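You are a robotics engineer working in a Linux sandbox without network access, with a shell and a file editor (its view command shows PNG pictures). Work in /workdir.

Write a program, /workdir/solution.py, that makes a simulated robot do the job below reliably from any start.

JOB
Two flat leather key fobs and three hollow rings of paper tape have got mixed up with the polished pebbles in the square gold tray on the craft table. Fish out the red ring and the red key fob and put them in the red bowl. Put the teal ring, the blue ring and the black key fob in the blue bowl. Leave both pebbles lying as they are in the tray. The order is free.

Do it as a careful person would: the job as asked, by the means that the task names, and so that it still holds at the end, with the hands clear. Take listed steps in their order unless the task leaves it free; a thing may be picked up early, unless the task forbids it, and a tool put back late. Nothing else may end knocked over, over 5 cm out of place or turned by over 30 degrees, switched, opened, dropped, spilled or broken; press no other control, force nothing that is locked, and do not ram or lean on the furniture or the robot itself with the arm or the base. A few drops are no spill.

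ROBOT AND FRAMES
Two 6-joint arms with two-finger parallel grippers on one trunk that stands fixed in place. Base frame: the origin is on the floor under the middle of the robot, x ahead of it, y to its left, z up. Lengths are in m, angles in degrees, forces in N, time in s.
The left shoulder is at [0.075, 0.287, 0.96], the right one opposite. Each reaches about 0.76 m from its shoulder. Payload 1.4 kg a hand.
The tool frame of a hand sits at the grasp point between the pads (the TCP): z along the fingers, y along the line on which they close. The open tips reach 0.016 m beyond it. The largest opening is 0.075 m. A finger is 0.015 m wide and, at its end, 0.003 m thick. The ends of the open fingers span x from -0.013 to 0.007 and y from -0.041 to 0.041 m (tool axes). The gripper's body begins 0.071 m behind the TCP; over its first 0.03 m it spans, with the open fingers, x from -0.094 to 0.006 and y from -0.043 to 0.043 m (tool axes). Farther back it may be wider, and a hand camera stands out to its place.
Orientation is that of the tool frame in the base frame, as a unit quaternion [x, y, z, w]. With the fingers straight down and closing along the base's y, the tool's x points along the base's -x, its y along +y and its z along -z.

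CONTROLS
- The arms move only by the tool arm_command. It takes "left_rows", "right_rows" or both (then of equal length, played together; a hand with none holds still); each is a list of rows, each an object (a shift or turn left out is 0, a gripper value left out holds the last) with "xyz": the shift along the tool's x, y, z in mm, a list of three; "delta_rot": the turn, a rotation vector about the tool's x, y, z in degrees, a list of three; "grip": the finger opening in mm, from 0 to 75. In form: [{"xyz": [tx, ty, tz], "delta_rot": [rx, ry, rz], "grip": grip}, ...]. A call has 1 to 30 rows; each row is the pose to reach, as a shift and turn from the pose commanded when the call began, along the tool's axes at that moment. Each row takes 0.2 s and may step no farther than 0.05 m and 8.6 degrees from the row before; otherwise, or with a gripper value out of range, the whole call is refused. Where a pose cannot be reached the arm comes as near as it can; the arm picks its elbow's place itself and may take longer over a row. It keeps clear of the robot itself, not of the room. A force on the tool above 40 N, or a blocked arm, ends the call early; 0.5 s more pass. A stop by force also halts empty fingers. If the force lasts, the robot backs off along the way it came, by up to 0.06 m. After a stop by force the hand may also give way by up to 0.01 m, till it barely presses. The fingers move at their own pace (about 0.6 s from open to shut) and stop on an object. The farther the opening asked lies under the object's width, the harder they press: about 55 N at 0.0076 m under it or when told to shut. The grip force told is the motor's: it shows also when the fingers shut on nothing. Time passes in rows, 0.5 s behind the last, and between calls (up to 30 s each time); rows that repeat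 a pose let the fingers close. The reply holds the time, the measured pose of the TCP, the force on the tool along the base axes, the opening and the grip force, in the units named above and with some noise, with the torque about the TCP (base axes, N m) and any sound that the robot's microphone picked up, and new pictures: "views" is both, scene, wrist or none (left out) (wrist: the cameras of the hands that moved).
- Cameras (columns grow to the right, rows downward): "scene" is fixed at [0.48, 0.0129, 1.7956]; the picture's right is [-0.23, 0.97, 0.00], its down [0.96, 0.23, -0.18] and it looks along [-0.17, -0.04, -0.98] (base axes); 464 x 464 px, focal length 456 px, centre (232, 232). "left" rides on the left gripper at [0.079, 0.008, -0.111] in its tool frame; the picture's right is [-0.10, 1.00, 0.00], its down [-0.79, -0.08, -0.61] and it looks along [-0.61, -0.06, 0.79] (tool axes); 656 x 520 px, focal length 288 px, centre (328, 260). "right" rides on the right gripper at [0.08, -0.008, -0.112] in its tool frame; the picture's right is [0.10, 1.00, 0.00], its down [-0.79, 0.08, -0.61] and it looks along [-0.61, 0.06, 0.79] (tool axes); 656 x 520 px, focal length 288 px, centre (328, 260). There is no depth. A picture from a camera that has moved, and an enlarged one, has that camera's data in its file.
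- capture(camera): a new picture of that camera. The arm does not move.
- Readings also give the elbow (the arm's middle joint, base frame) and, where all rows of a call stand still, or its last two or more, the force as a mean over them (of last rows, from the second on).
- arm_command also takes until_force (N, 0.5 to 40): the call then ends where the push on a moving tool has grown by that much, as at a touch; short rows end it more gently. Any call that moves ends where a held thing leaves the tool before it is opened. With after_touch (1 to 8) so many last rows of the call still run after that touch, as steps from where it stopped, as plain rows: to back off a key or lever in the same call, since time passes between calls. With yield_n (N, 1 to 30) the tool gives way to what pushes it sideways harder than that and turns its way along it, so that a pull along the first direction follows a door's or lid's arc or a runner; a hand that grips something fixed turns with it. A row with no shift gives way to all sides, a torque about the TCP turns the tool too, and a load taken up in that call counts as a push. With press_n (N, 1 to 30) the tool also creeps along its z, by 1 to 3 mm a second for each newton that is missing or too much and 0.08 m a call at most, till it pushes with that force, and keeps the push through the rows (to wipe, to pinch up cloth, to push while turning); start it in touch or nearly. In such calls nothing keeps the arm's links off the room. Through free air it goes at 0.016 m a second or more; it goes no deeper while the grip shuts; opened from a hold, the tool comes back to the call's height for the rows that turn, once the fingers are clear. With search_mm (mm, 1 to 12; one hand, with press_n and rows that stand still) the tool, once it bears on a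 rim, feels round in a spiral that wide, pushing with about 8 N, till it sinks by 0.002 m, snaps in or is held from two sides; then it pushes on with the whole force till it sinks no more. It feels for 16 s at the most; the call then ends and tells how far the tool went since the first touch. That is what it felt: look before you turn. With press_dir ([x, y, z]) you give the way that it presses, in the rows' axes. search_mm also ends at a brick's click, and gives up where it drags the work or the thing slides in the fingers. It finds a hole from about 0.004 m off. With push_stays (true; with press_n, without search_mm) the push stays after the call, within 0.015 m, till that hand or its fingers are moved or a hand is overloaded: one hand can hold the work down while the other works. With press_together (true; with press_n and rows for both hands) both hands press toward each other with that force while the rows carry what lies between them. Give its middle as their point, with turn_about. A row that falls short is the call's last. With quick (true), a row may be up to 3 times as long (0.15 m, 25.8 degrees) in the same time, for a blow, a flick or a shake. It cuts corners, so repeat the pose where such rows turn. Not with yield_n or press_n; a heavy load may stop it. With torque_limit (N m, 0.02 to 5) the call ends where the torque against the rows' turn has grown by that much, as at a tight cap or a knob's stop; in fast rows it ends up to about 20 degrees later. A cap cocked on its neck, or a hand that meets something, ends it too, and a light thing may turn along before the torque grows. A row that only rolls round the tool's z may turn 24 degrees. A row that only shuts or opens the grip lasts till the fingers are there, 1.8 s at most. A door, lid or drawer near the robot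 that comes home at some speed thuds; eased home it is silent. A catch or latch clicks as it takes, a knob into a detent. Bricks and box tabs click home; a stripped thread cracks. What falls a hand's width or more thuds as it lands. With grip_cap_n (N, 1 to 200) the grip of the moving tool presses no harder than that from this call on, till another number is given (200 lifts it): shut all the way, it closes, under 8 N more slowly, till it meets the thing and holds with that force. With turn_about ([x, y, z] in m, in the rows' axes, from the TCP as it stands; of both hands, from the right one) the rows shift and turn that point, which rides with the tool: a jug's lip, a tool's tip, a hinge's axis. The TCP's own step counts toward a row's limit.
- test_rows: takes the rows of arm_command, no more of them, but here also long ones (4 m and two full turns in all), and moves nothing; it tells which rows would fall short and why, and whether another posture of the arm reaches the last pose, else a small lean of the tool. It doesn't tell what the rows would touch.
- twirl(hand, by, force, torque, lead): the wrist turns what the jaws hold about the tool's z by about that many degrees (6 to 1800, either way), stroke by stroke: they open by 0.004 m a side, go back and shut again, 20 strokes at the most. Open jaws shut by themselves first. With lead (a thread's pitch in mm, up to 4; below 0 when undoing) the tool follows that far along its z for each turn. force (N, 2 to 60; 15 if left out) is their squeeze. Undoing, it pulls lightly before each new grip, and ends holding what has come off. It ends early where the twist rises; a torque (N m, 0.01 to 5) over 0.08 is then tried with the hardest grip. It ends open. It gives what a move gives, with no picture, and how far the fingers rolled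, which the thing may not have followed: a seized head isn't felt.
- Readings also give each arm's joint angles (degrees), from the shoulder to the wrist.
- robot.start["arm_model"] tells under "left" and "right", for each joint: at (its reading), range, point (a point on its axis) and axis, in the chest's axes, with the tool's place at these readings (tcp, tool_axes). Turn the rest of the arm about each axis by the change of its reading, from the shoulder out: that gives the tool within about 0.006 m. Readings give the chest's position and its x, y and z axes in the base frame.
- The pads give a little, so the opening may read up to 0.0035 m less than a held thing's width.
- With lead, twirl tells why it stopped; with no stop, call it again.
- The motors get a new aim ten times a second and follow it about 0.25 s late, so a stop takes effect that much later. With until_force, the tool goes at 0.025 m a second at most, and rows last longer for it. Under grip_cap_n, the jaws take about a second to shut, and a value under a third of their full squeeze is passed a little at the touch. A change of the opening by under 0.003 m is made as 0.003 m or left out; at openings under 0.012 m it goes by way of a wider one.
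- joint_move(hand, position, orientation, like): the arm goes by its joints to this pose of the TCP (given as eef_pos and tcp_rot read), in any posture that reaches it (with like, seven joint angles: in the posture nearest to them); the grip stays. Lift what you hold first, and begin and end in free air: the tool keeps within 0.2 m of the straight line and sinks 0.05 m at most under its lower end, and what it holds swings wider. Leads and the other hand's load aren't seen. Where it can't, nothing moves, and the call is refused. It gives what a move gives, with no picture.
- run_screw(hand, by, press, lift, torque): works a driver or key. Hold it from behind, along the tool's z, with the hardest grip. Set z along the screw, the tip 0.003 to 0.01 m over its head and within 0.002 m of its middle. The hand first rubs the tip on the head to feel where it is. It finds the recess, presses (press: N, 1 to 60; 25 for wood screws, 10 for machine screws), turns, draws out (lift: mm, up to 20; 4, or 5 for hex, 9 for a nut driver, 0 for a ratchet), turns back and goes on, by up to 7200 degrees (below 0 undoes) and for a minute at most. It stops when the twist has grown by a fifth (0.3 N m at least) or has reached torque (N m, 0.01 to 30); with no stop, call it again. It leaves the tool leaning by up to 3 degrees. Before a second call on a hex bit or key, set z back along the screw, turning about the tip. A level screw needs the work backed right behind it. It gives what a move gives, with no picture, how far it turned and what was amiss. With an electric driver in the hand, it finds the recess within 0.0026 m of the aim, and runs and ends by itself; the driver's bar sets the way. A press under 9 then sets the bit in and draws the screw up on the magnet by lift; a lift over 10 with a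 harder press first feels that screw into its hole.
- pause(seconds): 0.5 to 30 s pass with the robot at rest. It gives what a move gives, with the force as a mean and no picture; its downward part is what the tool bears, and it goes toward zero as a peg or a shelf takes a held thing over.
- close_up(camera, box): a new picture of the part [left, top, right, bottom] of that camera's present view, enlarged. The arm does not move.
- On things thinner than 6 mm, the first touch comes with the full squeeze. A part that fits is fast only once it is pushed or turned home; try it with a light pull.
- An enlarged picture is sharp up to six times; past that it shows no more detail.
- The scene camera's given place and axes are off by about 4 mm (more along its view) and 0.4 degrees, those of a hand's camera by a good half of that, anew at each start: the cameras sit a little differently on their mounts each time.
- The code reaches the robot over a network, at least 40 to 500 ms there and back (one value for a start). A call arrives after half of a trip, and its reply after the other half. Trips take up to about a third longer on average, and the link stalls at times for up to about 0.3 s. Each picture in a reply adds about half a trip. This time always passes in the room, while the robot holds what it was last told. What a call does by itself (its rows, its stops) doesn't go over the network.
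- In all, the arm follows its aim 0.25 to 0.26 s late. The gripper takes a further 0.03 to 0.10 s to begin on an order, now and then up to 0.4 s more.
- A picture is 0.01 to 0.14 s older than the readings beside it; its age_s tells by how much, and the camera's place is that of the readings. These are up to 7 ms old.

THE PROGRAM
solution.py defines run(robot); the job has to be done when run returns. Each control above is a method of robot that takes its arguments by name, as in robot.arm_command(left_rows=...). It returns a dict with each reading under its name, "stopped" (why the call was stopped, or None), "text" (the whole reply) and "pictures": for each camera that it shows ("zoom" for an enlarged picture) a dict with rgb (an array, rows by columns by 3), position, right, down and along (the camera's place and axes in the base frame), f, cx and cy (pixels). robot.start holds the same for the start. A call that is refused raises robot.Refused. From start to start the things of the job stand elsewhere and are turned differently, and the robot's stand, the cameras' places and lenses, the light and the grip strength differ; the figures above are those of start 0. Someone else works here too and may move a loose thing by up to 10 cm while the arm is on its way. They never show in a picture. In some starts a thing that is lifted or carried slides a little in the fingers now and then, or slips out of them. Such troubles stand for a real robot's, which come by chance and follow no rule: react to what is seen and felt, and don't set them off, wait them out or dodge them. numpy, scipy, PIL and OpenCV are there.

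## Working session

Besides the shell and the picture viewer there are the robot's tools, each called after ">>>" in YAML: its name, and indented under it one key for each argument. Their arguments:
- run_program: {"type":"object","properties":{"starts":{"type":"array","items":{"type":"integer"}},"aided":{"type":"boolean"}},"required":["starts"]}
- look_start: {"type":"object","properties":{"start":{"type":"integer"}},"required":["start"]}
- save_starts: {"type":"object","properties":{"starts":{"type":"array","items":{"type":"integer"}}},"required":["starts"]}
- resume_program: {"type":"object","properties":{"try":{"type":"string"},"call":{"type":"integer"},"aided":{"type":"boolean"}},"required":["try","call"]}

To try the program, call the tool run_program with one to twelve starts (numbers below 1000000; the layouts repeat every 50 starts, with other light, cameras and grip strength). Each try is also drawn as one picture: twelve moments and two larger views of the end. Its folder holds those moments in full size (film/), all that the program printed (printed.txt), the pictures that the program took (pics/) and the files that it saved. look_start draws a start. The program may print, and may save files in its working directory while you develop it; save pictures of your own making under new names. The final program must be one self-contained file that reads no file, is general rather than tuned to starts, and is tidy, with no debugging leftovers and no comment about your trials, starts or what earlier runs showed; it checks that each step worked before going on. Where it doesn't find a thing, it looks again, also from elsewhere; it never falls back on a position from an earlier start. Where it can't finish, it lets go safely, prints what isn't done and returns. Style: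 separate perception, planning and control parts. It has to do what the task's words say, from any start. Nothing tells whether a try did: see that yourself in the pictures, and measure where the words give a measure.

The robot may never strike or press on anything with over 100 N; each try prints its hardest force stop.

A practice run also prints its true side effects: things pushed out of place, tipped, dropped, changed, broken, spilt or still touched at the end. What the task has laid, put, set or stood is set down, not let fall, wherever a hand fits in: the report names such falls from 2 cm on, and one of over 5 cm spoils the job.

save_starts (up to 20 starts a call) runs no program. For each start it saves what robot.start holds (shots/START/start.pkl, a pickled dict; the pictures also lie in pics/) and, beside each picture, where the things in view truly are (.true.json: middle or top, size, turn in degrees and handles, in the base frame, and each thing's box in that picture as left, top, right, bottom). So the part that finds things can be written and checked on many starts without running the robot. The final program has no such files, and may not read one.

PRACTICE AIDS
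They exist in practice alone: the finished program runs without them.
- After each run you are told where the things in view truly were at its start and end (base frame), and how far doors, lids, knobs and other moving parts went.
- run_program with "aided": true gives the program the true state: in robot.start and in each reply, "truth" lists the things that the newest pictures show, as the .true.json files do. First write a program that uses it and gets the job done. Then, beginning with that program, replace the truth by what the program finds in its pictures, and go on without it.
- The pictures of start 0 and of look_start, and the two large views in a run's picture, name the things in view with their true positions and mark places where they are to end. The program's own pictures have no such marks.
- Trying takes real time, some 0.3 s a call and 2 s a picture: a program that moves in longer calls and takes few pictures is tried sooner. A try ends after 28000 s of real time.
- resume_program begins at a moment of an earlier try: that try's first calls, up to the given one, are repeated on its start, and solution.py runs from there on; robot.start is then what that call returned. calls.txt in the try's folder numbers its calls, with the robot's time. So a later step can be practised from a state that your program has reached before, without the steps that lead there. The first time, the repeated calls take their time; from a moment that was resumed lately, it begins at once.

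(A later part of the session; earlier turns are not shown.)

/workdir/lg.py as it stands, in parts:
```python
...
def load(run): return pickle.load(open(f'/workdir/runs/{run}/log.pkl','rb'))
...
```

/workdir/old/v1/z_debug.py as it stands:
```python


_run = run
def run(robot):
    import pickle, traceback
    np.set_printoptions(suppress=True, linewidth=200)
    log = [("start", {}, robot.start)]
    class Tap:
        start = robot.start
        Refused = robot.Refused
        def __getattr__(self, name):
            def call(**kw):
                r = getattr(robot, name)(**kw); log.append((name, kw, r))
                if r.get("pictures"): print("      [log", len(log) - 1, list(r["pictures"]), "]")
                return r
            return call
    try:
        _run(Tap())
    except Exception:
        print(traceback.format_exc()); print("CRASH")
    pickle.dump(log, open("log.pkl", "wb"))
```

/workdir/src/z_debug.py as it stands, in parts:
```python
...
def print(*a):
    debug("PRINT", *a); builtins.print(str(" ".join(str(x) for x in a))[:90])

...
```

```bash
cd /workdir && cut -c1-220 runs/017_start65/debug.txt | head -230; cat src/z_debug.py; cat lg.py
```

```text
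      rise -145.7 lag 0.0
      rise 2.1 lag 0.0
      rise -0.2 lag 3.8
      [log 4 ['scene'] ]
      [log 5 ['zoom'] ]
  gold tray 1.00 [0.4675 0.047  0.845 ] first 0.97
      [log 6 ['zoom'] ]
  red bowl 1.00 [ 0.3838 -0.2491  0.8405] first 0.92
      [log 7 ['zoom'] ]
  blue bowl 1.00 [0.4179 0.3407 0.8405] first 1.00
  red ring 1.00 [ 0.5171 -0.0025  0.812 ] tilt 0
  teal ring 0.91 [0.517  0.1022 0.812 ] tilt 0
  blue ring 1.00 [0.4025 0.0471 0.812 ] tilt 0
  red key fob 1.00 [ 0.4474 -0.0178  0.8058] tilt 0
  black key fob 1.00 [0.4472 0.1121 0.8058] tilt 0
  pebbles [array([0.481, 0.05 ]), array([0.558, 0.051])]
TASK red key fob 1
    plan right direct True lean 6 closing [-1.   -0.01] width 0.040 gap 0.058 cost 0.4 of 0.4
      [log 9 ['right'] ]
    seen 1.00 [ 7.3 10.9  2. ] tilt 1
    support [1.   0.97 0.   0.99 0.95] sight [1.  1.  0.  0.6 1. ] tilt 1 moved [ 0.2  0.  -1. ]
    error [-5.8 -9.1 -3.1] [-1.1  0.9  0.1] mount 0.98
    plan right direct True lean 6 closing [-1.   -0.01] width 0.040 gap 0.058 cost 0.7 of 0.7
      miss [  6.6  10.  -17.2] [ 1.  -0.5  0.5] lag [ 0.5  0.9 -3.8]
      miss [-0.1  1.7 -1.1] [ 0.4  0.1 -0.1] lag [ 0.4  2.6 -5. ]
      miss [ -0.1   1.7 -27.1] [ 0.4  0.1 -0.1] lag [ 0.4  2.6 -5. ]
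      miss [-1.6 -1.5 -0.5] [-0.3  0.2 -0.1] lag [-1.2  1.  -5.5]
      [log 12 ['right'] ]
    seen 0.00 [-5. -3. 10.] tilt 4
PRINT Setback: the red key fob is not where it was
      rise 41.8 lag -5.3
      rise -9.4 lag -3.7
      [log 15 ['scene'] ]
      [log 16 ['zoom'] ]
  gold tray 0.98 [0.4675 0.0471 0.845 ] first 0.97
      [log 17 ['zoom'] ]
  red bowl 1.00 [ 0.3838 -0.2491  0.8405] first 0.92
      [log 18 ['zoom'] ]
  blue bowl 1.00 [0.4179 0.3407 0.8405] first 1.00
  red ring 1.00 [ 0.5171 -0.0026  0.812 ] tilt 0
  teal ring 0.88 [0.517  0.1022 0.812 ] tilt 0
  blue ring 1.00 [0.4024 0.0471 0.812 ] tilt 0
  red key fob 1.00 [ 0.3837 -0.0214  0.8058] tilt 0
  black key fob 1.00 [0.4472 0.1121 0.8058] tilt 0
  pebbles [array([0.482, 0.05 ]), array([0.556, 0.049])]
TASK red key fob 2
    plan right direct True lean 6 closing [-1.  0.] width 0.040 gap 0.058 cost 2.1 of 2.1
      [log 20 ['right'] ]
    seen 1.00 [-0.3  0.8 -1.8] tilt 1
    support [1.   0.99 0.99 0.35] sight [1.  1.  0.8 0.2] tilt 1 moved [ 0.3  0.4 -0.8]
    error [-5.2 -8.9 -1.9] [-1.6  0.8 -0. ] mount 1.00
    plan right direct True lean 6 closing [-1.  0.] width 0.040 gap 0.058 cost 1.8 of 1.8
      miss [  0.1   1.4 -20. ] [0.4 0.3 0.6] lag [ 0.4  1.2 -2.5]
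      miss [-1.5 -1.5 -4.4] [-0.2  0.2 -0. ] lag [-1.  -0.3 -6.9]
      miss [ -1.5  -1.5 -30.4] [-0.2  0.2 -0. ] lag [-1.  -0.3 -6.9]
      miss [0.2 0.2 0.9] [-0.1  0.1 -0. ] lag [-0.8 -0.1 -5.9]
      [log 23 ['right'] ]
    seen 1.00 [ 0.2 -0.2  0.8] tilt 1
    support [1.   0.99 0.99 0.  ] sight [1.  1.  0.7 0. ] tilt 1 moved [-0.  -0.2 -0.2]
    error [-5.6 -9.3 -2.4] [-1.6  0.6  0.3] mount 1.00
      down [  0.6   0.4 -22.7] [-0.1  0.3 -0.4] lag -5.8 of 13.1 F [0.7, 0.1, 1.5]
      down [  1.2   1.1 -11.1] [ 0.4 -0.3 -0.4] lag -4.2 of 13.1 F [-2.2, -2.9, 0.6]
      down [-1.1 -1.3 -8.1] [-0.2 -0.1 -0.3] lag -6.3 of 13.1 F [-2.4, -1.1, 1.3]
      down [ 1.  -0.1 -1.1] [-0.1 -0.   0.1] lag -1.4 of 13.1 F [1.6, 1.8, 0.9]
      down [ 1.  -0.1 -0.9] [-0.1 -0.   0.1] lag -5.3 of 13.1 F [3.1, 3.4, 3.2]
      down [ 1.  -0.1 -0.6] [-0.1 -0.   0.1] lag -8.9 of 13.1 F [1.9, 2.0, 4.1]
      down [ 0.9 -0.1 -0.3] [-0.2 -0.1  0. ] lag -12.2 of 13.1 F [2.4, 1.6, 5.2]
    gap 0.0393 force 11.4 at [ 2.  -0.3 -0.1]
    release cost 0.0 lean 6 closing [-0.17  0.98] seat [  0.    0.  -35.5]
      rise 54.0 lag -12.0
      rise 4.0 lag 8.6
      rise -3.0 lag 5.2
    short: stopped in row 12 (right hand): the held thing left the tool; the commanded pose is now the measured one
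PRINT Setback: stopped in row 12 (right hand): the held thing left the tool; the commanded pose is now the measured one
      rise 9.5 lag 0.0
      rise 2.3 lag 6.5
      rise -2.0 lag 4.5
      [log 40 ['scene'] ]
      [log 41 ['zoom'] ]
  gold tray 1.00 [0.4676 0.0471 0.845 ] first 0.97
      [log 42 ['zoom'] ]
  red bowl 0.98 [ 0.3838 -0.2491  0.8405] first 0.92
      [log 43 ['zoom'] ]
  blue bowl 1.00 [0.4179 0.3407 0.8405] first 1.00
  red ring 1.00 [ 0.5173 -0.0025  0.812 ] tilt 0
  teal ring 0.88 [0.5171 0.1022 0.812 ] tilt 0
  blue ring 1.00 [0.4026 0.0472 0.812 ] tilt 0
      [log 44 ['zoom'] ]
  red key fob 1.00 [ 0.3722 -0.1664  0.8018] tilt 0
  black key fob 1.00 [0.4473 0.1122 0.8058] tilt 0
  pebbles [array([0.483, 0.05 ]), array([0.556, 0.048])]
TASK red key fob 3
    plan right direct True lean -0 closing [-0.89  0.45] width 0.060 gap 0.075 cost 6.3 of 9.7
      [log 46 ['right'] ]
    seen 0.96 [ 0.9 -3.  -2.8] tilt 3
    support [0.96 0.9 ] sight [0.7 0.5] tilt 2 moved [-0.6 -0.1  0.1]
    error [-7.1 -6.4  0.7] [-1.4  1.1  0.3] mount 1.00
    plan right direct True lean -0 closing [-0.89  0.45] width 0.060 gap 0.075 cost 6.7 of 10.1
      miss [  3.   -2.3 -20.2] [-0.1 -0.1  0.1] lag [ 2.   0.7 -1.1]
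      miss [-3.  -3.6 -3.7] [-0.5  0.6 -0.2] lag [-1.1 -2.8 -4.8]
      miss [-0.1 -0.4  1.6] [-0.1 -0.2 -0. ] lag [-1.2 -3.2 -3.2]
      miss [ -0.1  -0.4 -28.4] [-0.1 -0.2 -0. ] lag [-1.2 -3.2 -3.2]
      miss [ 0.2  0.1 -0.8] [-0.1 -0.2 -0. ] lag [-1.1 -3.1 -4. ]
      [log 50 ['right'] ]
    seen 0.95 [ 0.2 -0.2 -0.4] tilt 3
    support [0.98 0.66] sight [0.7 0.3] tilt 1 moved [-0.1  0.8  0.3]
    error [-7.1 -5.9  1.4] [-0.6  1.7  0.5] mount 1.00
      down [ -0.2   0.8 -25.1] [-0.8 -0.8 -0.2] lag -3.9 of 10.5 F [0.3, 0.5, 1.9]
      down [ -0.6   2.8 -16.3] [ 0.2  0.2 -0.5] lag -5.1 of 10.5 F [-0.1, -0.1, 2.0]
      down [-0.5  0.6 -5.1] [ 0.3  0.3 -0.1] lag -3.9 of 10.5 F [-0.6, -0.8, 0.8]
      down [-0.8  0.  -3.5] [0.  0.2 0.2] lag -4.3 of 10.5 F [0.4, -0.7, 2.4]
      down [-0.6 -0.3 -2.1] [0.1 0.3 0.2] lag -9.1 of 10.5 F [-2.0, -1.0, 5.4]
      down [-0.5 -0.4 -2.1] [0.1 0.3 0.2] lag -10.5 of 10.5 F [1.2, 0.4, 5.5]
    gap 0.0593 force 9.5 at [ 2.1 -1.  -1.2]
    release cost 3.2 lean 12 closing [-0.17  0.98] seat [  0.    0.  -35.5]
      rise 56.6 lag -9.6
      rise 2.6 lag 6.3
      rise -0.4 lag 5.6
      miss [  0.1  -1.6 -10.3] [ 0.1 -0.3 -0.7] lag [ 0.1 -1.6  2.8]
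      [log 61 ['right'] ]
    in hand 0.89 [-1.1 -0.  -0.7  0.8  2.6 -1. ] gap 0.0593
    bowl 1.00 [ 0.7 -5.1  1.1] tilt 1
    error [-8.8 -1.2  0.7] [0.4 0.2 0.8] mount 1.00
      miss [  0.9  -6.5 -11. ] [-0.5  1.3 -0.9] lag [ 0.1 -1.6  2.9]
      miss [-2.1 -0.1 -8. ] [-0.3  1.4  0.1] lag [-2.  -1.7 -5.1]
      miss [1.3 0.7 2.2] [ 0.1 -0.4  0.3] lag [-0.6 -1.  -3. ]
      miss [  1.3   0.7 -18.3] [ 0.1 -0.4  0.3] lag [-0.6 -1.  -3. ]
      miss [-0.7  0.1 -0.9] [-0.  -0.3  0.1] lag [-1.3 -1.  -3.9]
      [log 65 ['right'] ]
    in hand 1.00 [ 0.1  0.3 -1.5  0.1  4.   0. ] gap 0.0593
    bowl 0.96 [-1.   0.1  0.3] tilt 1
    error [-7.8 -1.   0.3] [-0.3  0.8  1.4] mount 1.00
      down [ -1.1  -0.3 -27.3] [ 0.7 -1.  -0.5] lag -3.9 of 10.1 F [-1.7, 1.2, 1.6]
      down [  0.6   0.6 -15.7] [ 0.5  0.2 -0.3] lag -2.3 of 10.1 F [1.0, 0.4, 0.2]
      down [-1.7  1.  -8.1] [-0.   0.2 -0.1] lag -4.4 of 10.1 F [0.2, 0.3, 1.3]
      down [ 0.5  0.4 -5.2] [-0.  0.  0.] lag -3.6 of 10.1 F [0.0, 0.4, 1.3]
      down [-0.2  0.2 -3.7] [-0.   0.1  0. ] lag -4.1 of 10.1 F [0.0, -0.5, 1.8]
      down [-0.6  0.3 -1.9] [-0.   0.4  0. ] lag -7.0 of 10.1 F [-0.4, 0.3, 4.1]
      down [-1.   0.5  0.3] [-0.2  0.3  0.1] lag -7.8 of 10.1 F [0.6, -0.3, 5.2]
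    released at [ 0.3849 -0.2495  0.8087] bottom 0.8046 gap 0.0593
      rise 64.2 lag -8.5
      rise 0.2 lag 4.3
      rise 0.2 lag 4.3
      [log 75 ['scene'] ]
      [log 76 ['zoom'] ]
  gold tray 1.00 [0.4676 0.0471 0.845 ] first 0.97
      [log 77 ['zoom'] ]
  red bowl 1.00 [ 0.3835 -0.2518  0.8405] first 0.91
      [log 78 ['zoom'] ]
  blue bowl 1.00 [0.4179 0.3407 0.8405] first 1.00
  red ring 1.00 [ 0.5172 -0.0025  0.812 ] tilt 0
  teal ring 0.90 [0.5172 0.1023 0.812 ] tilt 0
  blue ring 1.00 [0.4026 0.0471 0.812 ] tilt 0
  red key fob 1.00 [ 0.3849 -0.2529  0.8068] tilt 0
  black key fob 1.00 [0.4473 0.1122 0.8058] tilt 0
  pebbles [array([0.482, 0.048]), array([0.557, 0.049])]
TASK red ring 1
    plan right direct True lean 24 closing [-0.5   0.87] width 0.044 gap 0.062 cost 0.9 of 2.5
      [log 80 ['right'] ]
    seen 0.99 [ 2.2 -1.   1.3] tilt 0
    support [0.99 0.99 1.   1.  ] sight [1.  1.  0.5 1. ] tilt 1 moved [-0.2 -0.9 -0.5]
    error [-8.5 -9.7 -5.2] [-0.5  0.7  0. ] mount 1.00
    plan right direct True lean 24 closing [-0.5   0.87] width 0.044 gap 0.062 cost 0.9 of 2.5
      miss [  3.4  -0.6 -22.6] [-0.9  0.4  0.1] lag [ 0.9 -0.3 -4.5]
      miss [-1.  -1.3 -3.2] [-0.6  0.3  0.2] lag [-0.1 -1.6 -7.6]
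      miss [ -1.   -1.3 -28.2] [-0.6  0.3  0.2] lag [-0.1 -1.6 -7.6]
      miss [ 0.1  0.4 -0.6] [ 0.1 -0.   0.1] lag [-0.  -1.2 -8.2]
      [log 83 ['right'] ]
    seen 0.99 [ 0.1 -1.5 -0.2] tilt 1
    support [0.99 1.   0.97 1.  ] sight [1.  0.5 0.4 1. ] tilt 1 moved [-0.3 -0.7  0.5]
    error [-8.8 -8.7 -4.5] [-0.7  0.7 -0.1] mount 1.00
      down [  0.2  -1.2 -24.7] [ 0.2 -0.1  0.1] lag -8.2 of 16.5 F [-0.6, 0.5, 1.3]
      down [ 1.1  0.5 -9.2] [ 0.5 -0.2 -0.2] lag -2.7 of 16.5 F [1.3, 1.0, 0.8]
      down [-0.9 -0.6 -8.9] [ 0.2  0.3 -0.2] lag -5.6 of 16.5 F [-2.6, -0.6, 1.8]
      down [ 0.7  0.6 -2.7] [ 0.3 -0.1  0. ] lag -2.3 of 16.5 F [1.4, 1.6, 0.1]
      down [ 0.3  0.3 -2.7] [0.2 0.  0. ] lag -5.0 of 16.5 F [0.9, 1.2, 1.0]
      down [-1.  -0.2 -2.1] [-0.   0.3  0. ] lag -7.1 of 16.5 F [0.2, 0.7, 0.8]
      down [-0.4  0.3 -0.1] [-0.   0.3  0. ] lag -7.2 of 16.5 F [0.5, 1.1, 1.5]
    gap 0.042 force 10.8 at [-0.9  0.2  1.3]
    release cost 2.1 lean 24 closing [-0.98 -0.17] seat [  0.   0. -32.]
      rise 53.0 lag -5.8
    short: stopped in row 6 (right hand): the held thing left the tool; the commanded pose is now the measured one
PRINT Setback: stopped in row 6 (right hand): the held thing left the tool; the commanded pose is now the measured one
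      rise 12.9 lag -0.2
      rise -10.9 lag -4.4
      [log 97 ['scene'] ]
      [log 98 ['zoom'] ]
  gold tray 1.00 [0.4676 0.0471 0.845 ] first 0.97
      [log 99 ['zoom'] ]
  red bowl 1.00 [ 0.3835 -0.2518  0.8405] first 0.92
      [log 100 ['zoom'] ]
  blue bowl 1.00 [0.4179 0.3407 0.8405] first 1.00
  red ring 1.00 [ 0.5142 -0.0053  0.812 ] tilt 0
  teal ring 0.89 [0.5172 0.1023 0.812 ] tilt 0
  blue ring 1.00 [0.4026 0.0471 0.812 ] tilt 0
  red key fob 1.00 [ 0.3849 -0.2529  0.8068] tilt 0
  black key fob 1.00 [0.4473 0.1122 0.8058] tilt 0
  pebbles [array([0.482, 0.049]), array([0.556, 0.049])]
TASK red ring 2
    plan right direct True lean 21 closing [-0.5   0.87] width 0.044 gap 0.062 cost 0.7 of 2.2
      [log 102 ['right'] ]
    seen 0.99 [-0.2 -0.1 -0.1] tilt 1
    support [0.99 0.97 0.99 1.  ] sight [1.  1.  0.6 1. ] tilt 1 moved [-0.3 -1.  -0.1]
    error [-8.8 -9.6 -4.9] [-0.6  0.7 -0.1] mount 1.00
    plan right direct True lean 24 closing [-0.5   0.87] width 0.044 gap 0.062 cost 1.1 of 2.6
      miss [ -1.5  -2.7 -23. ] [ 0.9 -2.2 -0.1] lag [-0.4 -2.1 -7. ]
      miss [ 2.1  1.1 12.5] [ 0.7 -1.2  0.2] lag [ 1.8 -1.   5.5]
      miss [0.9 0.6 2.7] [ 0.2 -0.1 -0.2] lag [ 2.7 -0.4  8.2]
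      miss [  0.9   0.6 -21.9] [ 0.2 -0.1 -0.2] lag [ 2.7 -0.4  8.2]
      miss [-0.8  0.1 -5.7] [-0.1  0.3 -0.1] lag [ 2.  -0.3  2.5]
      [log 106 ['right'] ]
    seen 0.99 [ 0.2 -0.7  0.5] tilt 1
    support [0.99 0.99 0.99 1.  ] sight [1.  0.5 0.5 1. ] tilt 1 moved [-0.1 -0.5  0. ]
    error [-8.9 -9.2 -5.4] [-0.8  0.9 -0.1] mount 1.00
      down [ -0.8  -0.8 -29.2] [ 0.1  0.2 -0.1] lag 2.5 of 16.4 F [4.2, 3.3, 0.7]
      down [  0.2   0.4 -18.3] [0.2 0.  0. ] lag 3.4 of 16.4 F [3.4, 2.5, 0.2]
      down [ -1.8  -1.  -14.4] [-0.3  0.7 -0.1] lag -2.7 of 16.4 F [2.5, 2.3, 0.6]
      down [ -1.9  -1.3 -10.9] [-0.2  0.6 -0. ] lag -7.6 of 16.4 F [-3.0, -1.1, 0.7]
      down [ 0.1 -0.1 -6.7] [ 0.   0.1 -0. ] lag -8.3 of 16.4 F [-0.5, -0.3, 0.5]
      down [ 0.5 -0.3 -5.8] [0.1 0.  0. ] lag -9.4 of 16.4 F [-0.8, -0.5, 2.0]
      down [ 0.5  0.  -2.7] [-0.1 -0.3 -0.2] lag -8.3 of 16.4 F [-7.1, -3.8, 0.4]
      down [-0.3 -0.4 -2.5] [-0.3  0.1 -0.1] lag -10.7 of 16.4 F [1.2, -0.3, 2.0]
      down [0.3 0.  1.4] [-0.1 -0.1 -0. ] lag -9.3 of 16.4 F [-0.8, 0.1, 1.2]
    gap 0.0406 force 10.6 at [-0.5 -1.3  2.3]
    release cost 2.7 lean 24 closing [0.98 0.17] seat [  0.   0. -32.]
      rise 54.1 lag -8.4
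      rise 3.1 lag 9.7
      rise -9.1 lag 0.5
      miss [-1.5 -3.3 -5.8] [-0.3 -0.3 -0.6] lag [-1.5 -3.3  2.3]
      [log 120 ['right'] ]


import builtins, pickle, traceback, time, random
_lines = []
def debug(*a):
    _lines.append(" ".join(str(x) for x in a))
def print(*a):
    debug("PRINT", *a); builtins.print(str(" ".join(str(x) for x in a))[:90])

import base64
DROPS = __DROPS__
RESUME = ""
_run = run
def run(robot):
    np.set_printoptions(suppress=True, linewidth=200)
    log = [("start", {}, robot.start)]
    class Tap:
        start = robot.start
        Refused = robot.Refused
        def __getattr__(self, name):
            def call(**kw):
                r = getattr(robot, name)(**kw)
                if r.get("pictures"):
                    debug("      [log", len(log), list(r["pictures"]), "]")
                log.append((name, kw, r))
                return r
            return call
    if DROPS:
        rng = random.Random(int(1e4 * robot.start["left_eef_pos"][0]) + int(1e6 * robot.start["right_eef_pos"][1]) + DROPS)
        dropped = set()
        follow = Arm.follow
        def dropping(self, path, pace, gap=None):
            if self.load and len(path) > 10 and self.load.name not in dropped and apart(path[0].p, path[-1].p) > 0.05:
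                dropped.add(self.load.name)
                k = rng.randrange(3, len(path))
                follow(self, path[:k], pace, gap)
                debug("TEST DROP", self.load.name, self.pose.p.round(3))
                load, self.load = self.load, None
                self.call([self.commanded], self.gap + 0.012)
                self.call([self.commanded], 0.0)
                self.load = load
                raise Setback("test drop")
            follow(self, path, pace, gap)
        Arm.follow = dropping
    if RESUME:
        Tap.start = pickle.loads(base64.b64decode(RESUME))
        log[0] = ("start", {}, Tap.start)
        init = Job.__init__
        def resumed(self, r):
            init(self, r)
            for arm in self.arms:
                arm.reply = robot.start
                arm.commanded = arm.read
        Job.__init__ = resumed
    t = time.process_time()
    try:
        _run(Tap())
    except Exception:
        debug(traceback.format_exc()); builtins.print("CRASH", traceback.format_exc()[-300:])
    debug("cpu", time.process_time() - t)
    open("debug.txt", "w").write("\n".join(_lines) + "\n")
    pickle.dump(log, open("log.pkl", "wb"))
import pickle, sys, numpy as np
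from PIL import Image
def load(run): return pickle.load(open(f'/workdir/runs/{run}/log.pkl','rb'))
def sheet(items, out, cols=3, scale=1.0):
    ims=[]
    for run,k in items:
        L=load(run); r=L[k][2]
        for cam,p in r['pictures'].items():
            im=Image.fromarray(np.asarray(p['rgb']).astype(np.uint8))
            if scale!=1: im=im.resize((int(im.width*scale),int(im.height*scale)),Image.LANCZOS)
            ims.append(im)
    w=max(i.width for i in ims); h=max(i.height for i in ims)
    rows=(len(ims)+cols-1)//cols
    S=Image.new('RGB',(w*min(cols,len(ims)),h*rows))
    for i,im in enumerate(ims): S.paste(im,((i%cols)*w,(i//cols)*h))
    S.save(out); print(S.size)
if __name__=='__main__':
    run=sys.argv[1]; sheet([(run,int(k)) for k in sys.argv[3:]], sys.argv[2])
```

View /workdir/runs/017_start65/film.png

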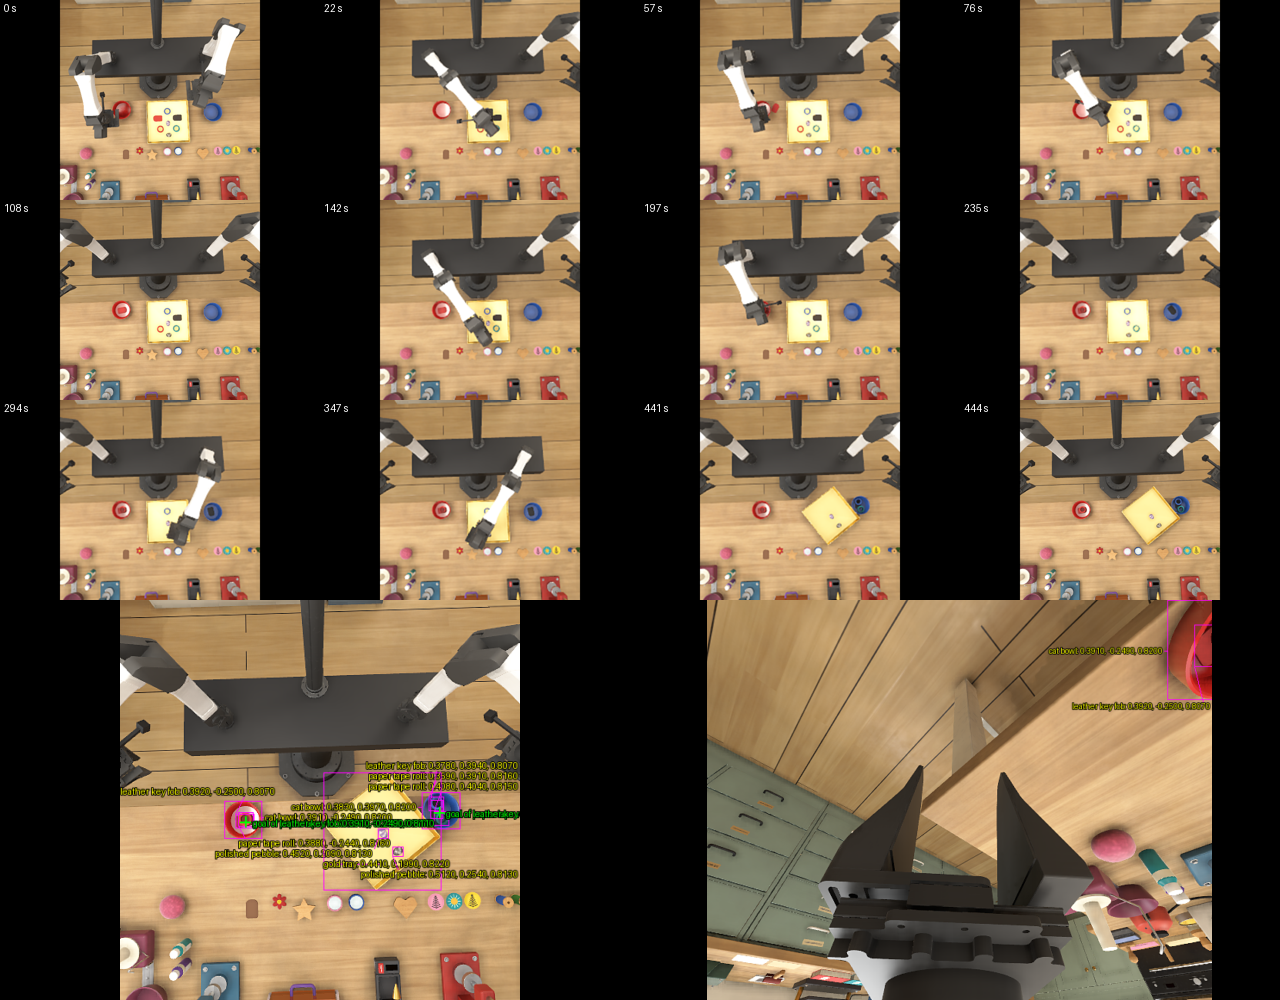

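```bash
cd /workdir && awk '/TASK teal ring 1/{f=1} f' runs/017_start65/debug.txt | cut -c1-220 | head -210
```

```text
TASK teal ring 1
    plan left direct True lean 24 closing [0.34 0.94] width 0.044 gap 0.062 cost 0.9 of 1.6
      [log 194 ['left'] ]
    seen 0.99 [2.4 4.4 3.7] tilt 1
    support [0.99 0.97] sight [1.  0.4] tilt 0 moved [ 0.4  0.2 -0.5]
    error [-9.7  3.7 -5.1] [0.9 2.7 2.1] mount 0.98
    plan left direct True lean 24 closing [0.34 0.94] width 0.044 gap 0.062 cost 0.9 of 1.6
      miss [  1.6   1.5 -15.9] [ 1.  -0.7 -0.3] lag [ 0.2 -1.4 -3.3]
      miss [-2.3  1.6 -4. ] [0.9 0.5 0. ] lag [-2.1  0.2 -7.3]
      miss [ -2.3   1.6 -29. ] [0.9 0.5 0. ] lag [-2.1  0.2 -7.3]
      miss [ 0.   0.4 -0.9] [ 0.1 -0.1  0.1] lag [-2.1  0.6 -8.2]
      [log 197 ['left'] ]
    seen 0.99 [-0.9 -0.9 -0. ] tilt 0
    support [0.99 0.89] sight [1.  0.4] tilt 1 moved [0.  0.3 0.1]
    error [-8.5  4.8 -4.9] [1.2 3.2 1.9] mount 0.98
      down [ -1.1  -0.3 -25. ] [-0.2 -0.7  0.2] lag -8.1 of 15.1 F [-0.6, -0.1, 1.4]
      down [ -0.2  -1.  -12.4] [-0.5 -0.   0.2] lag -5.5 of 15.1 F [0.4, 0.5, 1.3]
      down [-1.4 -0.  -9.2] [-0.3  0.3  0.2] lag -8.7 of 15.1 F [0.2, 0.6, 2.0]
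      down [ 0.9 -0.2 -4. ] [-0.1  0.  -0.1] lag -6.7 of 15.1 F [-0.2, 1.0, 0.4]
      down [ 0.  -0.1 -1.9] [ 0.1  0.4 -0.2] lag -8.5 of 15.1 F [0.3, -0.1, 1.7]
      down [ 0.3 -0.2  0.1] [-0.1  0.3 -0.2] lag -8.4 of 15.1 F [0.6, 0.5, 2.3]
    gap 0.0405 force 10.6 at [-0.1 -0.8  0.7]
    release cost 0.6 lean 24 closing [-0.17  0.98] seat [ 24.3   2.8 -32. ]
      rise 53.4 lag -7.8
      rise 4.5 lag 9.9
    short: stopped in row 2 (left hand): the held thing left the tool; the commanded pose is now the measured one
    short: stopped in row 1 (left hand): the held thing left the tool; the commanded pose is now the measured one
      down [  0.    0.  -62.5] [0. 0. 0.] lag 0.0 of 15.0 F [-1.6, 1.4, 0.8]
      down [ -1.5   0.7 -59.5] [ 0.2  0.6 -0.1] lag -7.0 of 15.0 F [3.7, -1.7, 1.4]
      down [  0.4  -0.5 -49.8] [ 0.   0.1 -0.1] lag -7.3 of 15.0 F [0.6, -0.9, 1.8]
      down [ -0.5   0.9 -40.1] [0.  0.2 0. ] lag -7.6 of 15.0 F [1.7, -1.1, 2.2]
      down [  0.9  -0.4 -28.3] [-0.2 -0.6 -0. ] lag -5.8 of 15.0 F [-0.1, 0.2, 1.6]
      down [ -1.3   0.2 -20.3] [ 0.1  0.2 -0.1] lag -7.8 of 15.0 F [1.3, -0.6, 2.7]
      down [  0.   -0.2 -10.3] [ 0.   0.1 -0.1] lag -7.8 of 15.0 F [0.2, -0.3, 0.5]
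      down [ 0.5  0.1 -6. ] [ 0.   0.1 -0.1] lag -7.8 of 15.0 F [0.1, -0.1, 1.5]
      down [ 0.9 -0.6 -2.4] [ 0.1 -0.4  0.3] lag -6.2 of 15.0 F [-4.6, 2.2, 2.0]
      down [ 0.9 -0.4 -2.4] [ 0.1 -0.4  0.3] lag -8.5 of 15.0 F [-2.6, -0.1, 2.3]
PRINT Setback: stopped in row 2 (left hand): the held thing left the tool; the commanded pose is now the measured one
      rise 65.7 lag -11.5
      rise 4.1 lag 10.3
      rise -3.8 lag 6.6
      [log 222 ['scene'] ]
      [log 223 ['zoom'] ]
  gold tray 0.97 [0.4676 0.0471 0.845 ] first 1.00
      [log 224 ['zoom'] ]
  red bowl 1.00 [ 0.3835 -0.2518  0.8405] first 0.92
      [log 225 ['zoom'] ]
  blue bowl 1.00 [0.4167 0.3409 0.8405] first 1.00
  red ring 0.99 [ 0.3808 -0.2484  0.813 ] tilt 0
  teal ring 0.94 [ 0.5555 -0.0246  0.812 ] tilt 0
  blue ring 1.00 [0.4025 0.0471 0.812 ] tilt 0
  red key fob 0.00 
  black key fob 0.98 [0.4146 0.3397 0.8068] tilt 0
  pebbles [array([0.482, 0.049]), array([0.556, 0.048])]
TASK teal ring 2
    plan left direct True lean 30 closing [0.5  0.87] width 0.044 gap 0.062 cost 1.5 of 1.6
      [log 227 ['left'] ]
    seen 0.99 [ 0.3 -1.5  2.5] tilt 0
    support [0.99] sight [1.] tilt 0 moved [-0.  0.  0.]
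    error [-8.7  6.4 -7.4] [1.7 3.  1.8] mount 0.98
    plan left direct True lean 30 closing [0.5  0.87] width 0.044 gap 0.062 cost 1.8 of 1.9
      miss [  0.3  -1.3 -20.7] [0.5 0.5 0.3] lag [ 0.1  0.3 -6.2]
      miss [-0.3  0.2 -3.1] [ 0.2 -0.   0.1] lag [-0.2  0.5 -9.3]
      miss [ -0.3   0.2 -27.6] [ 0.2 -0.   0.1] lag [-0.2  0.5 -9.3]
      miss [-0.6  0.1  3.5] [-0.3 -0.2 -0.3] lag [-0.8  0.6 -5.8]
      [log 230 ['left'] ]
    seen 1.00 [-1.1 -0.9  0.7] tilt 1
    support [0.99] sight [1.] tilt 0 moved [ 0. -0. -0.]
    error [-7.7  7.4 -8.1] [1.6 2.9 1.9] mount 0.98
      down [ -1.6  -1.1 -20. ] [-0.2 -0.  -0.3] lag -5.9 of 17.9 F [2.6, -1.5, 0.8]
      down [-0.5 -2.4 -4.8] [-0.3 -0.4 -0.2] lag -0.7 of 17.9 F [-0.8, 0.3, 0.4]
      down [-1.3 -0.7 -5.1] [-0.1 -0.1 -0.1] lag -5.8 of 17.9 F [2.3, -1.7, 1.7]
      down [ 0.5 -1.1  0.4] [-0.3 -0.4 -0. ] lag -2.3 of 17.9 F [2.8, -1.1, 0.3]
    gap 0.0433 force 10.1 at [ 1.2 -0.6  1. ]
    release cost 0.1 lean 29 closing [-0.17  0.98] seat [ 24.3   2.8 -32. ]
      rise 53.0 lag -1.7
      rise -10.1 lag -3.2
      miss [-5.   7.2 -7.8] [1. 1. 1.] lag [-5.   7.2 -0.3]
      miss [-2.3  2.6 -4.8] [0.4 0.6 0.2] lag [-7.3  9.8 -5.2]
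      [log 239 ['left'] ]
    in hand 0.36 [-1.3 -0.3 -3.   0.3 -4.7 -0.1] gap 0.0432
    bowl 0.89 [-37.6  53.3   4.3] tilt 2
    release cost 0.3 lean 29 closing [-0.34  0.94] seat [ 23.5   6.9 -32. ]
      rise 2.8 lag -5.2
      rise 1.1 lag 5.6
      miss [ -2.1   1.7 -11.7] [ 0.4 -0.1  0.1] lag [-2.1  1.7  1.4]
      [log 242 ['left'] ]
    in hand 0.38 [-0.7  0.1 -1.5  0.1  1.6 -0. ] gap 0.0432
    bowl 1.00 [-4.1  1.6  5.2] tilt 1
    error [-4.5 -7.6 -5.8] [-1.5  2.4  2.2] mount 0.98
      miss [-6.1  2.9 -6.5] [ 0.9  0.1 -0.2] lag [-2.1  1.7  1.4]
      miss [2.5 0.5 0.1] [ 0.1 -0.4 -0.1] lag [0.4 2.2 1.5]
      miss [  2.5   0.5 -16.9] [ 0.1 -0.4 -0.1] lag [0.4 2.2 1.5]
      miss [-1.4 -0.9 -5.6] [-0.4  0.9 -0.2] lag [-0.9  1.3 -4.1]
      [log 245 ['left'] ]
    in hand 0.45 [-0.5  0.4  0.4 -1.1  5.8  0.7] gap 0.0432
    bowl 0.92 [-0.1 -0.1 -0.3] tilt 0
    error [-4.3 -7.6 -5.5] [-1.6  2.6  2.1] mount 0.98
      down [ -1.5  -0.9 -29.9] [-0.3  0.7 -0.1] lag -4.1 of 10.7 F [0.4, -0.6, 1.7]
      down [  0.3  -0.4 -19. ] [-0.1 -0.   0.3] lag -3.2 of 10.7 F [0.3, -0.4, 1.5]
      down [ 0.4 -0.4 -8.2] [-0.1 -0.4  0. ] lag -2.4 of 10.7 F [-0.8, -0.4, 1.5]
      down [-1.2 -1.2 -7.7] [-0.2  0.4  0. ] lag -4.2 of 10.7 F [1.0, 0.2, 2.6]
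      down [-1.2 -1.1 -7.4] [-0.2  0.4  0. ] lag -5.9 of 10.7 F [0.0, -0.2, 3.6]
      down [-1.5 -0.1 -7. ] [-0.3  0.4  0.1] lag -7.5 of 10.7 F [-1.6, 0.5, 4.6]
      down [-1.4 -0.2 -6.9] [-0.2  0.5 -0.2] lag -9.4 of 10.7 F [-1.6, -0.1, 3.5]
      down [-1.4 -0.4 -6.6] [-0.2  0.5 -0.2] lag -11.1 of 10.7 F [-2.6, -0.1, 5.3]
    release cost 0.3 lean 29 closing [-0.34  0.94] seat [ 23.5   6.9 -32. ]
      rise 41.9 lag -11.1
      rise 2.1 lag 6.4
      rise 0.4 lag 6.3
      miss [ 1.8  0.3 -9. ] [ 0.3 -0.7 -0.1] lag [1.8 0.3 4.8]
      [log 256 ['left'] ]
    in hand 0.51 [-1.3 -0.1 -3.1  0.6  2.9 -0.4] gap 0.043
    bowl 1.00 [ 0.5 -0.7  0.2] tilt 0
    error [-4.9 -7.  -5.6] [-1.4  2.5  2.2] mount 0.98
      miss [ 2.3 -0.3 -9. ] [ 0.  -0.5 -0.3] lag [1.8 0.3 4.7]
      miss [-3.2 -0.3 -8.7] [-0.5  0.9  0. ] lag [-1.4 -0.1 -3.9]
      miss [1.3 0.3 0.5] [-0. -0. -0.] lag [-0.1  0.2 -3.4]
      miss [  1.3   0.3 -16.5] [-0. -0. -0.] lag [-0.1  0.2 -3.4]
      miss [-0.9 -0.3  0.1] [-0.1  0.2 -0. ] lag [-1.  -0.2 -3.3]
      [log 260 ['left'] ]
    in hand 0.73 [-0.7  0.3 -0.1 -0.4 10.   0.3] gap 0.043
    bowl 0.94 [-0.2 -0.3 -0.4] tilt 0
    error [-4.6 -6.7 -5.3] [-1.5  2.7  2.2] mount 0.98
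      down [ -1.5  -1.1 -21. ] [0.  0.  0.1] lag -3.3 of 10.7 F [0.5, 0.5, 1.5]
      down [  0.2  -0.3 -10.8] [ 0.1 -0.1  0.1] lag -3.1 of 10.7 F [0.0, 0.1, 3.2]
      down [ 0.2 -0.2 -6.4] [ 0.1 -0.1  0.1] lag -3.5 of 10.7 F [-0.1, 0.3, 2.4]
      down [-0.  -0.3 -4.5] [0.  0.  0.1] lag -3.6 of 10.7 F [-0.7, -0.2, 2.0]
      down [-2.  -1.  -3.1] [-0.2  0.5  0. ] lag -7.7 of 10.7 F [-0.6, -0.9, 3.9]
      down [-3.  -1.4 -2.4] [-0.2  0.7  0. ] lag -10.0 of 10.7 F [-1.5, -0.8, 5.8]
    released at [0.4057 0.4025 0.8227] bottom 0.8113 gap 0.043
      rise 54.8 lag -10.6
      rise 1.1 lag 5.4
      rise 1.1 lag 5.4
      [log 269 ['scene'] ]
      [log 270 ['zoom'] ]
  gold tray 1.00 [0.4327 0.196  0.845 ] first 1.00
      [log 271 ['zoom'] ]
  red bowl 1.00 [ 0.3835 -0.2518  0.8405] first 0.92
      [log 272 ['zoom'] ]
  blue bowl 0.92 [0.3753 0.3938 0.8405] first 1.00
  red ring 0.95 [ 0.3808 -0.2484  0.813 ] tilt 0
  teal ring 0.88 [0.4002 0.4008 0.8158] tilt 8
  blue ring 0.88 [0.3803 0.1574 0.812 ] tilt 0
  red key fob 0.00 
  black key fob 0.88 [0.3692 0.3903 0.8067] tilt 0
  pebbles [array([0.442, 0.205]), array([0.504, 0.251])]
TASK blue ring 1
    plan left direct True lean 15 closing [0.34 0.94] width 0.044 gap 0.062 cost 0.0 of 2.0
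      [log 274 ['left'] ]
    seen 0.99 [1.8 3.9 2.6] tilt 1
    support [0.99] sight [1.] tilt 1 moved [-0.  0.  0.]
    error [-9.8  2.3 -2.1] [1.9 2.3 1.9] mount 1.00
    plan left direct True lean 15 closing [0.34 0.94] width 0.044 gap 0.062 cost 0.0 of 2.0
      miss [  0.9   3.1 -20.9] [ 0.4  0.1 -0.1] lag [-0.5 -0.5 -3.5]
      miss [-0.8  2.  -0.9] [ 0.4  0.2 -0.3] lag [-1.3  1.5 -4.4]
      miss [ -0.8   2.  -25.4] [ 0.4  0.2 -0.3] lag [-1.3  1.5 -4.4]
      miss [-0.1 -0.4  0.4] [-0.1 -0.2  0.1] lag [-1.4  1.1 -4. ]
      [log 277 ['left'] ]
    seen 0.99 [ 0.2  0.7 -0. ] tilt 1
    support [0.99] sight [1.] tilt 1 moved [ 0.  0. -0.]
    error [-10.    1.7  -2.1] [1.6 2.3 1.9] mount 1.00
      down [  0.1   0.2 -23.6] [ 0.2 -0.2  0.1] lag -4.0 of 10.7 F [-0.2, -1.1, 1.7]
      down [ -0.5   0.4 -14. ] [-0.3  0.2  0.2] lag -4.4 of 10.7 F [0.1, 0.6, 2.2]
      down [ 0.7 -0.9 -5.6] [-0.1  0.2  0.1] lag -4.0 of 10.7 F [0.0, 0.7, 1.1]
      down [ 2.6 -1.4 -0.2] [-0.3 -0.8  0.1] lag -0.6 of 10.7 F [-3.7, 0.4, 0.9]
    gap 0.0427 force 10.4 at [ 2.4 -1.  -0.3]
    release cost 2.8 lean 8 closing [-0.34  0.94] seat [-23.6  -6.7 -32. ]
      rise 53.0 lag -0.7
      rise 3.0 lag 6.9
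      rise -1.0 lag 5.6
      miss [ -1.3  -0.2 -11.5] [0.2 0.3 0.2] lag [-1.3 -0.2  1.6]
      [log 286 ['left'] ]
    in hand 0.98 [ 0.6 -0.  -0.6 -0.4 -0.1  0.2] gap 0.0427
    bowl 0.98 [ 2.9  0.9 -3. ] tilt 1
    error [-7.6 -8.  -2.4] [-1.   2.4  2. ] mount 1.00
      miss [  2.4   1.5 -14.9] [-0.3  0.5  0.4] lag [-1.3 -0.1  1.6]
      miss [ 0.5  1.  -4.7] [-0.2  0.3  0.2] lag [-0.8  0.9 -3.1]
      miss [  0.5   1.  -21.7] [-0.2  0.3  0.2] lag [-0.8  0.9 -3.1]
      miss [-0.5 -0.1  0.4] [-0.1 -0.2  0.1] lag [-1.3  0.8 -2.6]
      [log 289 ['left'] ]
    in hand 0.98 [-0.   0.  -0.1 -0.   0.2  0.1] gap 0.0427
    bowl 0.95 [-0.   0.2 -1.8] tilt 1
    error [-7.7 -8.2 -0.9] [-0.8  2.1  2. ] mount 1.00
      down [ -0.1  -0.2 -24.8] [-0.3  0.2 -0. ] lag -2.3 of 9.3 F [-0.1, 1.0, 1.2]
      down [  0.2  -0.6 -15.8] [-0.2  0.1 -0.3] lag -3.3 of 9.3 F [-0.9, -0.8, 1.6]
      down [-0.6 -0.7 -6.7] [-0.  -0.  -0.1] lag -4.1 of 9.3 F [-0.2, 0.0, 2.0]
      down [-0.4 -0.4 -4.4] [-0.  -0.1 -0.1] lag -3.8 of 9.3 F [-0.2, -0.1, 2.2]
      down [-0.  -0.2  0.5] [-0.  -0.1 -0.1] lag -4.3 of 9.3 F [0.1, -1.2, 2.6]
    released at [0.3517 0.3873 0.8183] bottom 0.8080 gap 0.0425
      rise 57.6 lag -4.3
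      rise 0.7 lag 4.4
      rise 0.7 lag 4.4
      [log 297 ['scene'] ]
      [log 298 ['zoom'] ]
  gold tray 1.00 [0.4327 0.196  0.845 ] first 1.00
      [log 299 ['zoom'] ]
  red bowl 1.00 [ 0.3835 -0.2518  0.8405] first 0.92
      [log 300 ['zoom'] ]
  blue bowl 0.91 [0.3752 0.3938 0.8405] first 1.00
  red ring 0.97 [ 0.3808 -0.2484  0.813 ] tilt 0
  teal ring 0.75 [0.4007 0.4024 0.813 ] tilt 0
  blue ring 0.89 [0.3501 0.3887 0.813 ] tilt 0
  red key fob 0.00 
      [log 301 ['zoom'] ]
  black key fob 0.62 [0.3694 0.3903 0.8068] tilt 0
  pebbles [array([0.442, 0.205]), array([0.503, 0.251])]
PRINT Done: all five things were set down and seen in their bowls.
cpu 73.206387143
```

```bash
cd /workdir && python3 lg.py 017_start65 /tmp/a.png 230 239 242 245 256 260 && python3 - <<'E'
from lg import *
L=load('017_start65')
for k in range(230,243):
    n,kw,r=L[k]
    rows=kw.get('left_rows')
    print(k,n,len(rows) if rows else None, r.get('clock'), r.get('left_eef_pos'), r.get('left_force'), r.get('left_finger_gap'), r.get('left_gripper_force'), r.get('stopped'))
    print('    ',r['text'].splitlines()[-1][:200])
for k in range(204,222):
    n,kw,r=L[k]
    rows=kw.get('left_rows')
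    print(k,n,len(rows) if rows else None, r.get('clock'), r.get('left_eef_pos'), r.get('left_force'), r.get('left_finger_gap'), r.get('left_gripper_force'), r.get('stopped'))
    print('    ',r['text'].splitlines()[-1][:200])
E
```

```text
(1968, 1040)
230 arm_command 1 346.7 [0.5585, -0.0272, 0.8509] [2.6, -1.5, 0.8] 0.0614 0.0 None
     chest axes: [[1.0, 0.0, 0.0], [0.0, 1.0, 0.0], [0.0, 0.0, 1.0]]
231 arm_command 4 348.2 [0.5574, -0.0259, 0.8357] [-0.8, 0.3, 0.4] 0.0614 0.0 None
     chest axes: [[1.0, 0.0, 0.0], [0.0, 1.0, 0.0], [0.0, 0.0, 1.0]]
232 arm_command 2 349.2 [0.5582, -0.0276, 0.836] [2.3, -1.7, 1.7] 0.0614 0.0 None
     chest axes: [[1.0, 0.0, 0.0], [0.0, 1.0, 0.0], [0.0, 0.0, 1.0]]
233 arm_command 2 350.1 [0.5564, -0.0272, 0.8305] [2.8, -1.1, 0.3] 0.0614 0.1 None
     chest axes: [[1.0, 0.0, 0.0], [0.0, 1.0, 0.0], [0.0, 0.0, 1.0]]
234 arm_command 1 352.6 [0.5557, -0.0277, 0.8299] [3.4, -1.5, 1.9] 0.0433 10.1 None
     chest axes: [[1.0, 0.0, 0.0], [0.0, 1.0, 0.0], [0.0, 0.0, 1.0]]
235 arm_command 2 353.6 [0.5557, -0.0277, 0.8299] [3.1, -0.8, 0.8] 0.0433 10.1 None
     chest axes: [[1.0, 0.0, 0.0], [0.0, 1.0, 0.0], [0.0, 0.0, 1.0]]
236 arm_command 6 355.7 [0.5564, -0.0275, 0.8932] [-6.3, 3.6, -1.1] 0.0433 10.3 None
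     chest axes: [[1.0, 0.0, 0.0], [0.0, 1.0, 0.0], [0.0, 0.0, 1.0]]
237 arm_command 18 359.9 [0.4457, 0.3395, 0.8758] [6.5, -0.8, -0.5] 0.0432 7.5 None
     chest axes: [[1.0, 0.0, 0.0], [0.0, 1.0, 0.0], [0.0, 0.0, 1.0]]
238 arm_command 2 360.9 [0.443, 0.3441, 0.8728] [3.5, -1.2, 1.6] 0.0432 7.3 None
     chest axes: [[1.0, 0.0, 0.0], [0.0, 1.0, 0.0], [0.0, 0.0, 1.0]]
239 arm_command 1 361.6 [0.4429, 0.3441, 0.8728] [2.4, -0.7, 0.9] 0.0432 7.4 None
     chest axes: [[1.0, 0.0, 0.0], [0.0, 1.0, 0.0], [0.0, 0.0, 1.0]]
240 arm_command 3 363.4 [0.4423, 0.3424, 0.8747] [0.9, -1.3, -2.7] 0.0432 7.1 None
     chest axes: [[1.0, 0.0, 0.0], [0.0, 1.0, 0.0], [0.0, 0.0, 1.0]]
241 arm_command 4 364.7 [0.405, 0.4029, 0.8797] [3.3, 0.1, -0.6] 0.0432 7.9 None
     chest axes: [[1.0, 0.0, 0.0], [0.0, 1.0, 0.0], [0.0, 0.0, 1.0]]
242 arm_command 1 365.5 [0.405, 0.4029, 0.8797] [3.7, 0.7, -0.4] 0.0432 7.6 None
     chest axes: [[1.0, 0.0, 0.0], [0.0, 1.0, 0.0], [0.0, 0.0, 1.0]]
204 arm_command 2 304.8 [0.5209, 0.1007, 0.8267] [-3.5, 1.8, 1.7] 0.0405 10.6 None
     chest axes: [[1.0, 0.0, 0.0], [0.0, 1.0, 0.0], [0.0, 0.0, 1.0]]
205 arm_command 6 307.0 [0.5194, 0.102, 0.8762] [-0.2, -0.6, -2.4] 0.0405 9.3 None
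     chest axes: [[1.0, 0.0, 0.0], [0.0, 1.0, 0.0], [0.0, 0.0, 1.0]]
206 arm_command 2 309.0 [0.5202, 0.1023, 0.8864] [-6.1, 2.9, 0.0] 0.0235 0.0 stopped in row 2 (left hand): the held thing left the tool; the commanded pose is now the measured one
     stopped in row 2 (left hand): the held thing left the tool; the commanded pose is now the measured one
207 arm_command 4 309.4 [0.52, 0.1019, 0.8863] [-1.6, 1.4, 0.8] 0.0173 0.0 stopped in row 1 (left hand): the held thing left the tool; the commanded pose is now the measured one
     stopped in row 1 (left hand): the held thing left the tool; the commanded pose is now the measured one
208 arm_command 4 310.8 [0.5215, 0.1012, 0.8833] [3.7, -1.7, 1.4] 0.0 1.3 None
     chest axes: [[1.0, 0.0, 0.0], [0.0, 1.0, 0.0], [0.0, 0.0, 1.0]]
209 arm_command 4 312.2 [0.5196, 0.1024, 0.8736] [0.6, -0.9, 1.8] 0.0 2.1 None
     chest axes: [[1.0, 0.0, 0.0], [0.0, 1.0, 0.0], [0.0, 0.0, 1.0]]
210 arm_command 4 313.5 [0.5205, 0.101, 0.8639] [1.7, -1.1, 2.2] 0.0 1.1 None
     chest axes: [[1.0, 0.0, 0.0], [0.0, 1.0, 0.0], [0.0, 0.0, 1.0]]
211 arm_command 4 314.9 [0.5191, 0.1023, 0.8521] [-0.1, 0.2, 1.6] 0.0 1.3 None
     chest axes: [[1.0, 0.0, 0.0], [0.0, 1.0, 0.0], [0.0, 0.0, 1.0]]
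212 arm_command 4 316.3 [0.5213, 0.1017, 0.8441] [1.3, -0.6, 2.7] 0.0 1.2 None
     chest axes: [[1.0, 0.0, 0.0], [0.0, 1.0, 0.0], [0.0, 0.0, 1.0]]
213 arm_command 4 317.7 [0.52, 0.1021, 0.8341] [0.2, -0.3, 0.5] 0.0 1.8 None
     chest axes: [[1.0, 0.0, 0.0], [0.0, 1.0, 0.0], [0.0, 0.0, 1.0]]
214 arm_command 2 318.6 [0.5195, 0.1018, 0.8298] [0.1, -0.1, 1.5] 0.0 1.5 None
     chest axes: [[1.0, 0.0, 0.0], [0.0, 1.0, 0.0], [0.0, 0.0, 1.0]]
215 arm_command 2 319.6 [0.5191, 0.1025, 0.8262] [-4.6, 2.2, 2.0] 0.0 1.3 None
     chest axes: [[1.0, 0.0, 0.0], [0.0, 1.0, 0.0], [0.0, 0.0, 1.0]]
216 arm_command 2 320.6 [0.5191, 0.1023, 0.8262] [-2.6, -0.1, 2.3] 0.0 1.6 None
     chest axes: [[1.0, 0.0, 0.0], [0.0, 1.0, 0.0], [0.0, 0.0, 1.0]]
217 arm_command 2 321.6 [0.5192, 0.1024, 0.826] [-1.6, -0.3, 4.0] 0.0 1.7 None
     chest axes: [[1.0, 0.0, 0.0001], [0.0, 1.0, 0.0], [-0.0001, 0.0, 1.0]]
218 arm_command 1 322.5 [0.5296, 0.0942, 0.8268] [-2.7, 1.4, 1.0] 0.0199 0.0 None
     chest axes: [[1.0, 0.0, 0.0001], [0.0, 1.0, 0.0], [-0.0001, 0.0, 1.0]]
219 arm_command 7 324.5 [0.5276, 0.0953, 0.8883] [-0.5, 0.7, -3.6] 0.0201 0.1 None
     chest axes: [[1.0, 0.0, 0.0], [0.0, 1.0, 0.0], [0.0, 0.0, 1.0]]
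220 arm_command 2 325.5 [0.5264, 0.096, 0.8962] [-0.2, -0.2, -1.1] 0.0201 0.1 None
     chest axes: [[1.0, 0.0, 0.0], [0.0, 1.0, 0.0], [0.0, 0.0, 1.0]]
221 arm_command 16 329.2 [0.2374, 0.5075, 0.9961] [2.2, 3.5, 0.8] 0.0201 0.0 None
     chest axes: [[1.0, 0.0, 0.0], [0.0, 1.0, 0.0], [0.0, 0.0, 1.0]]
```

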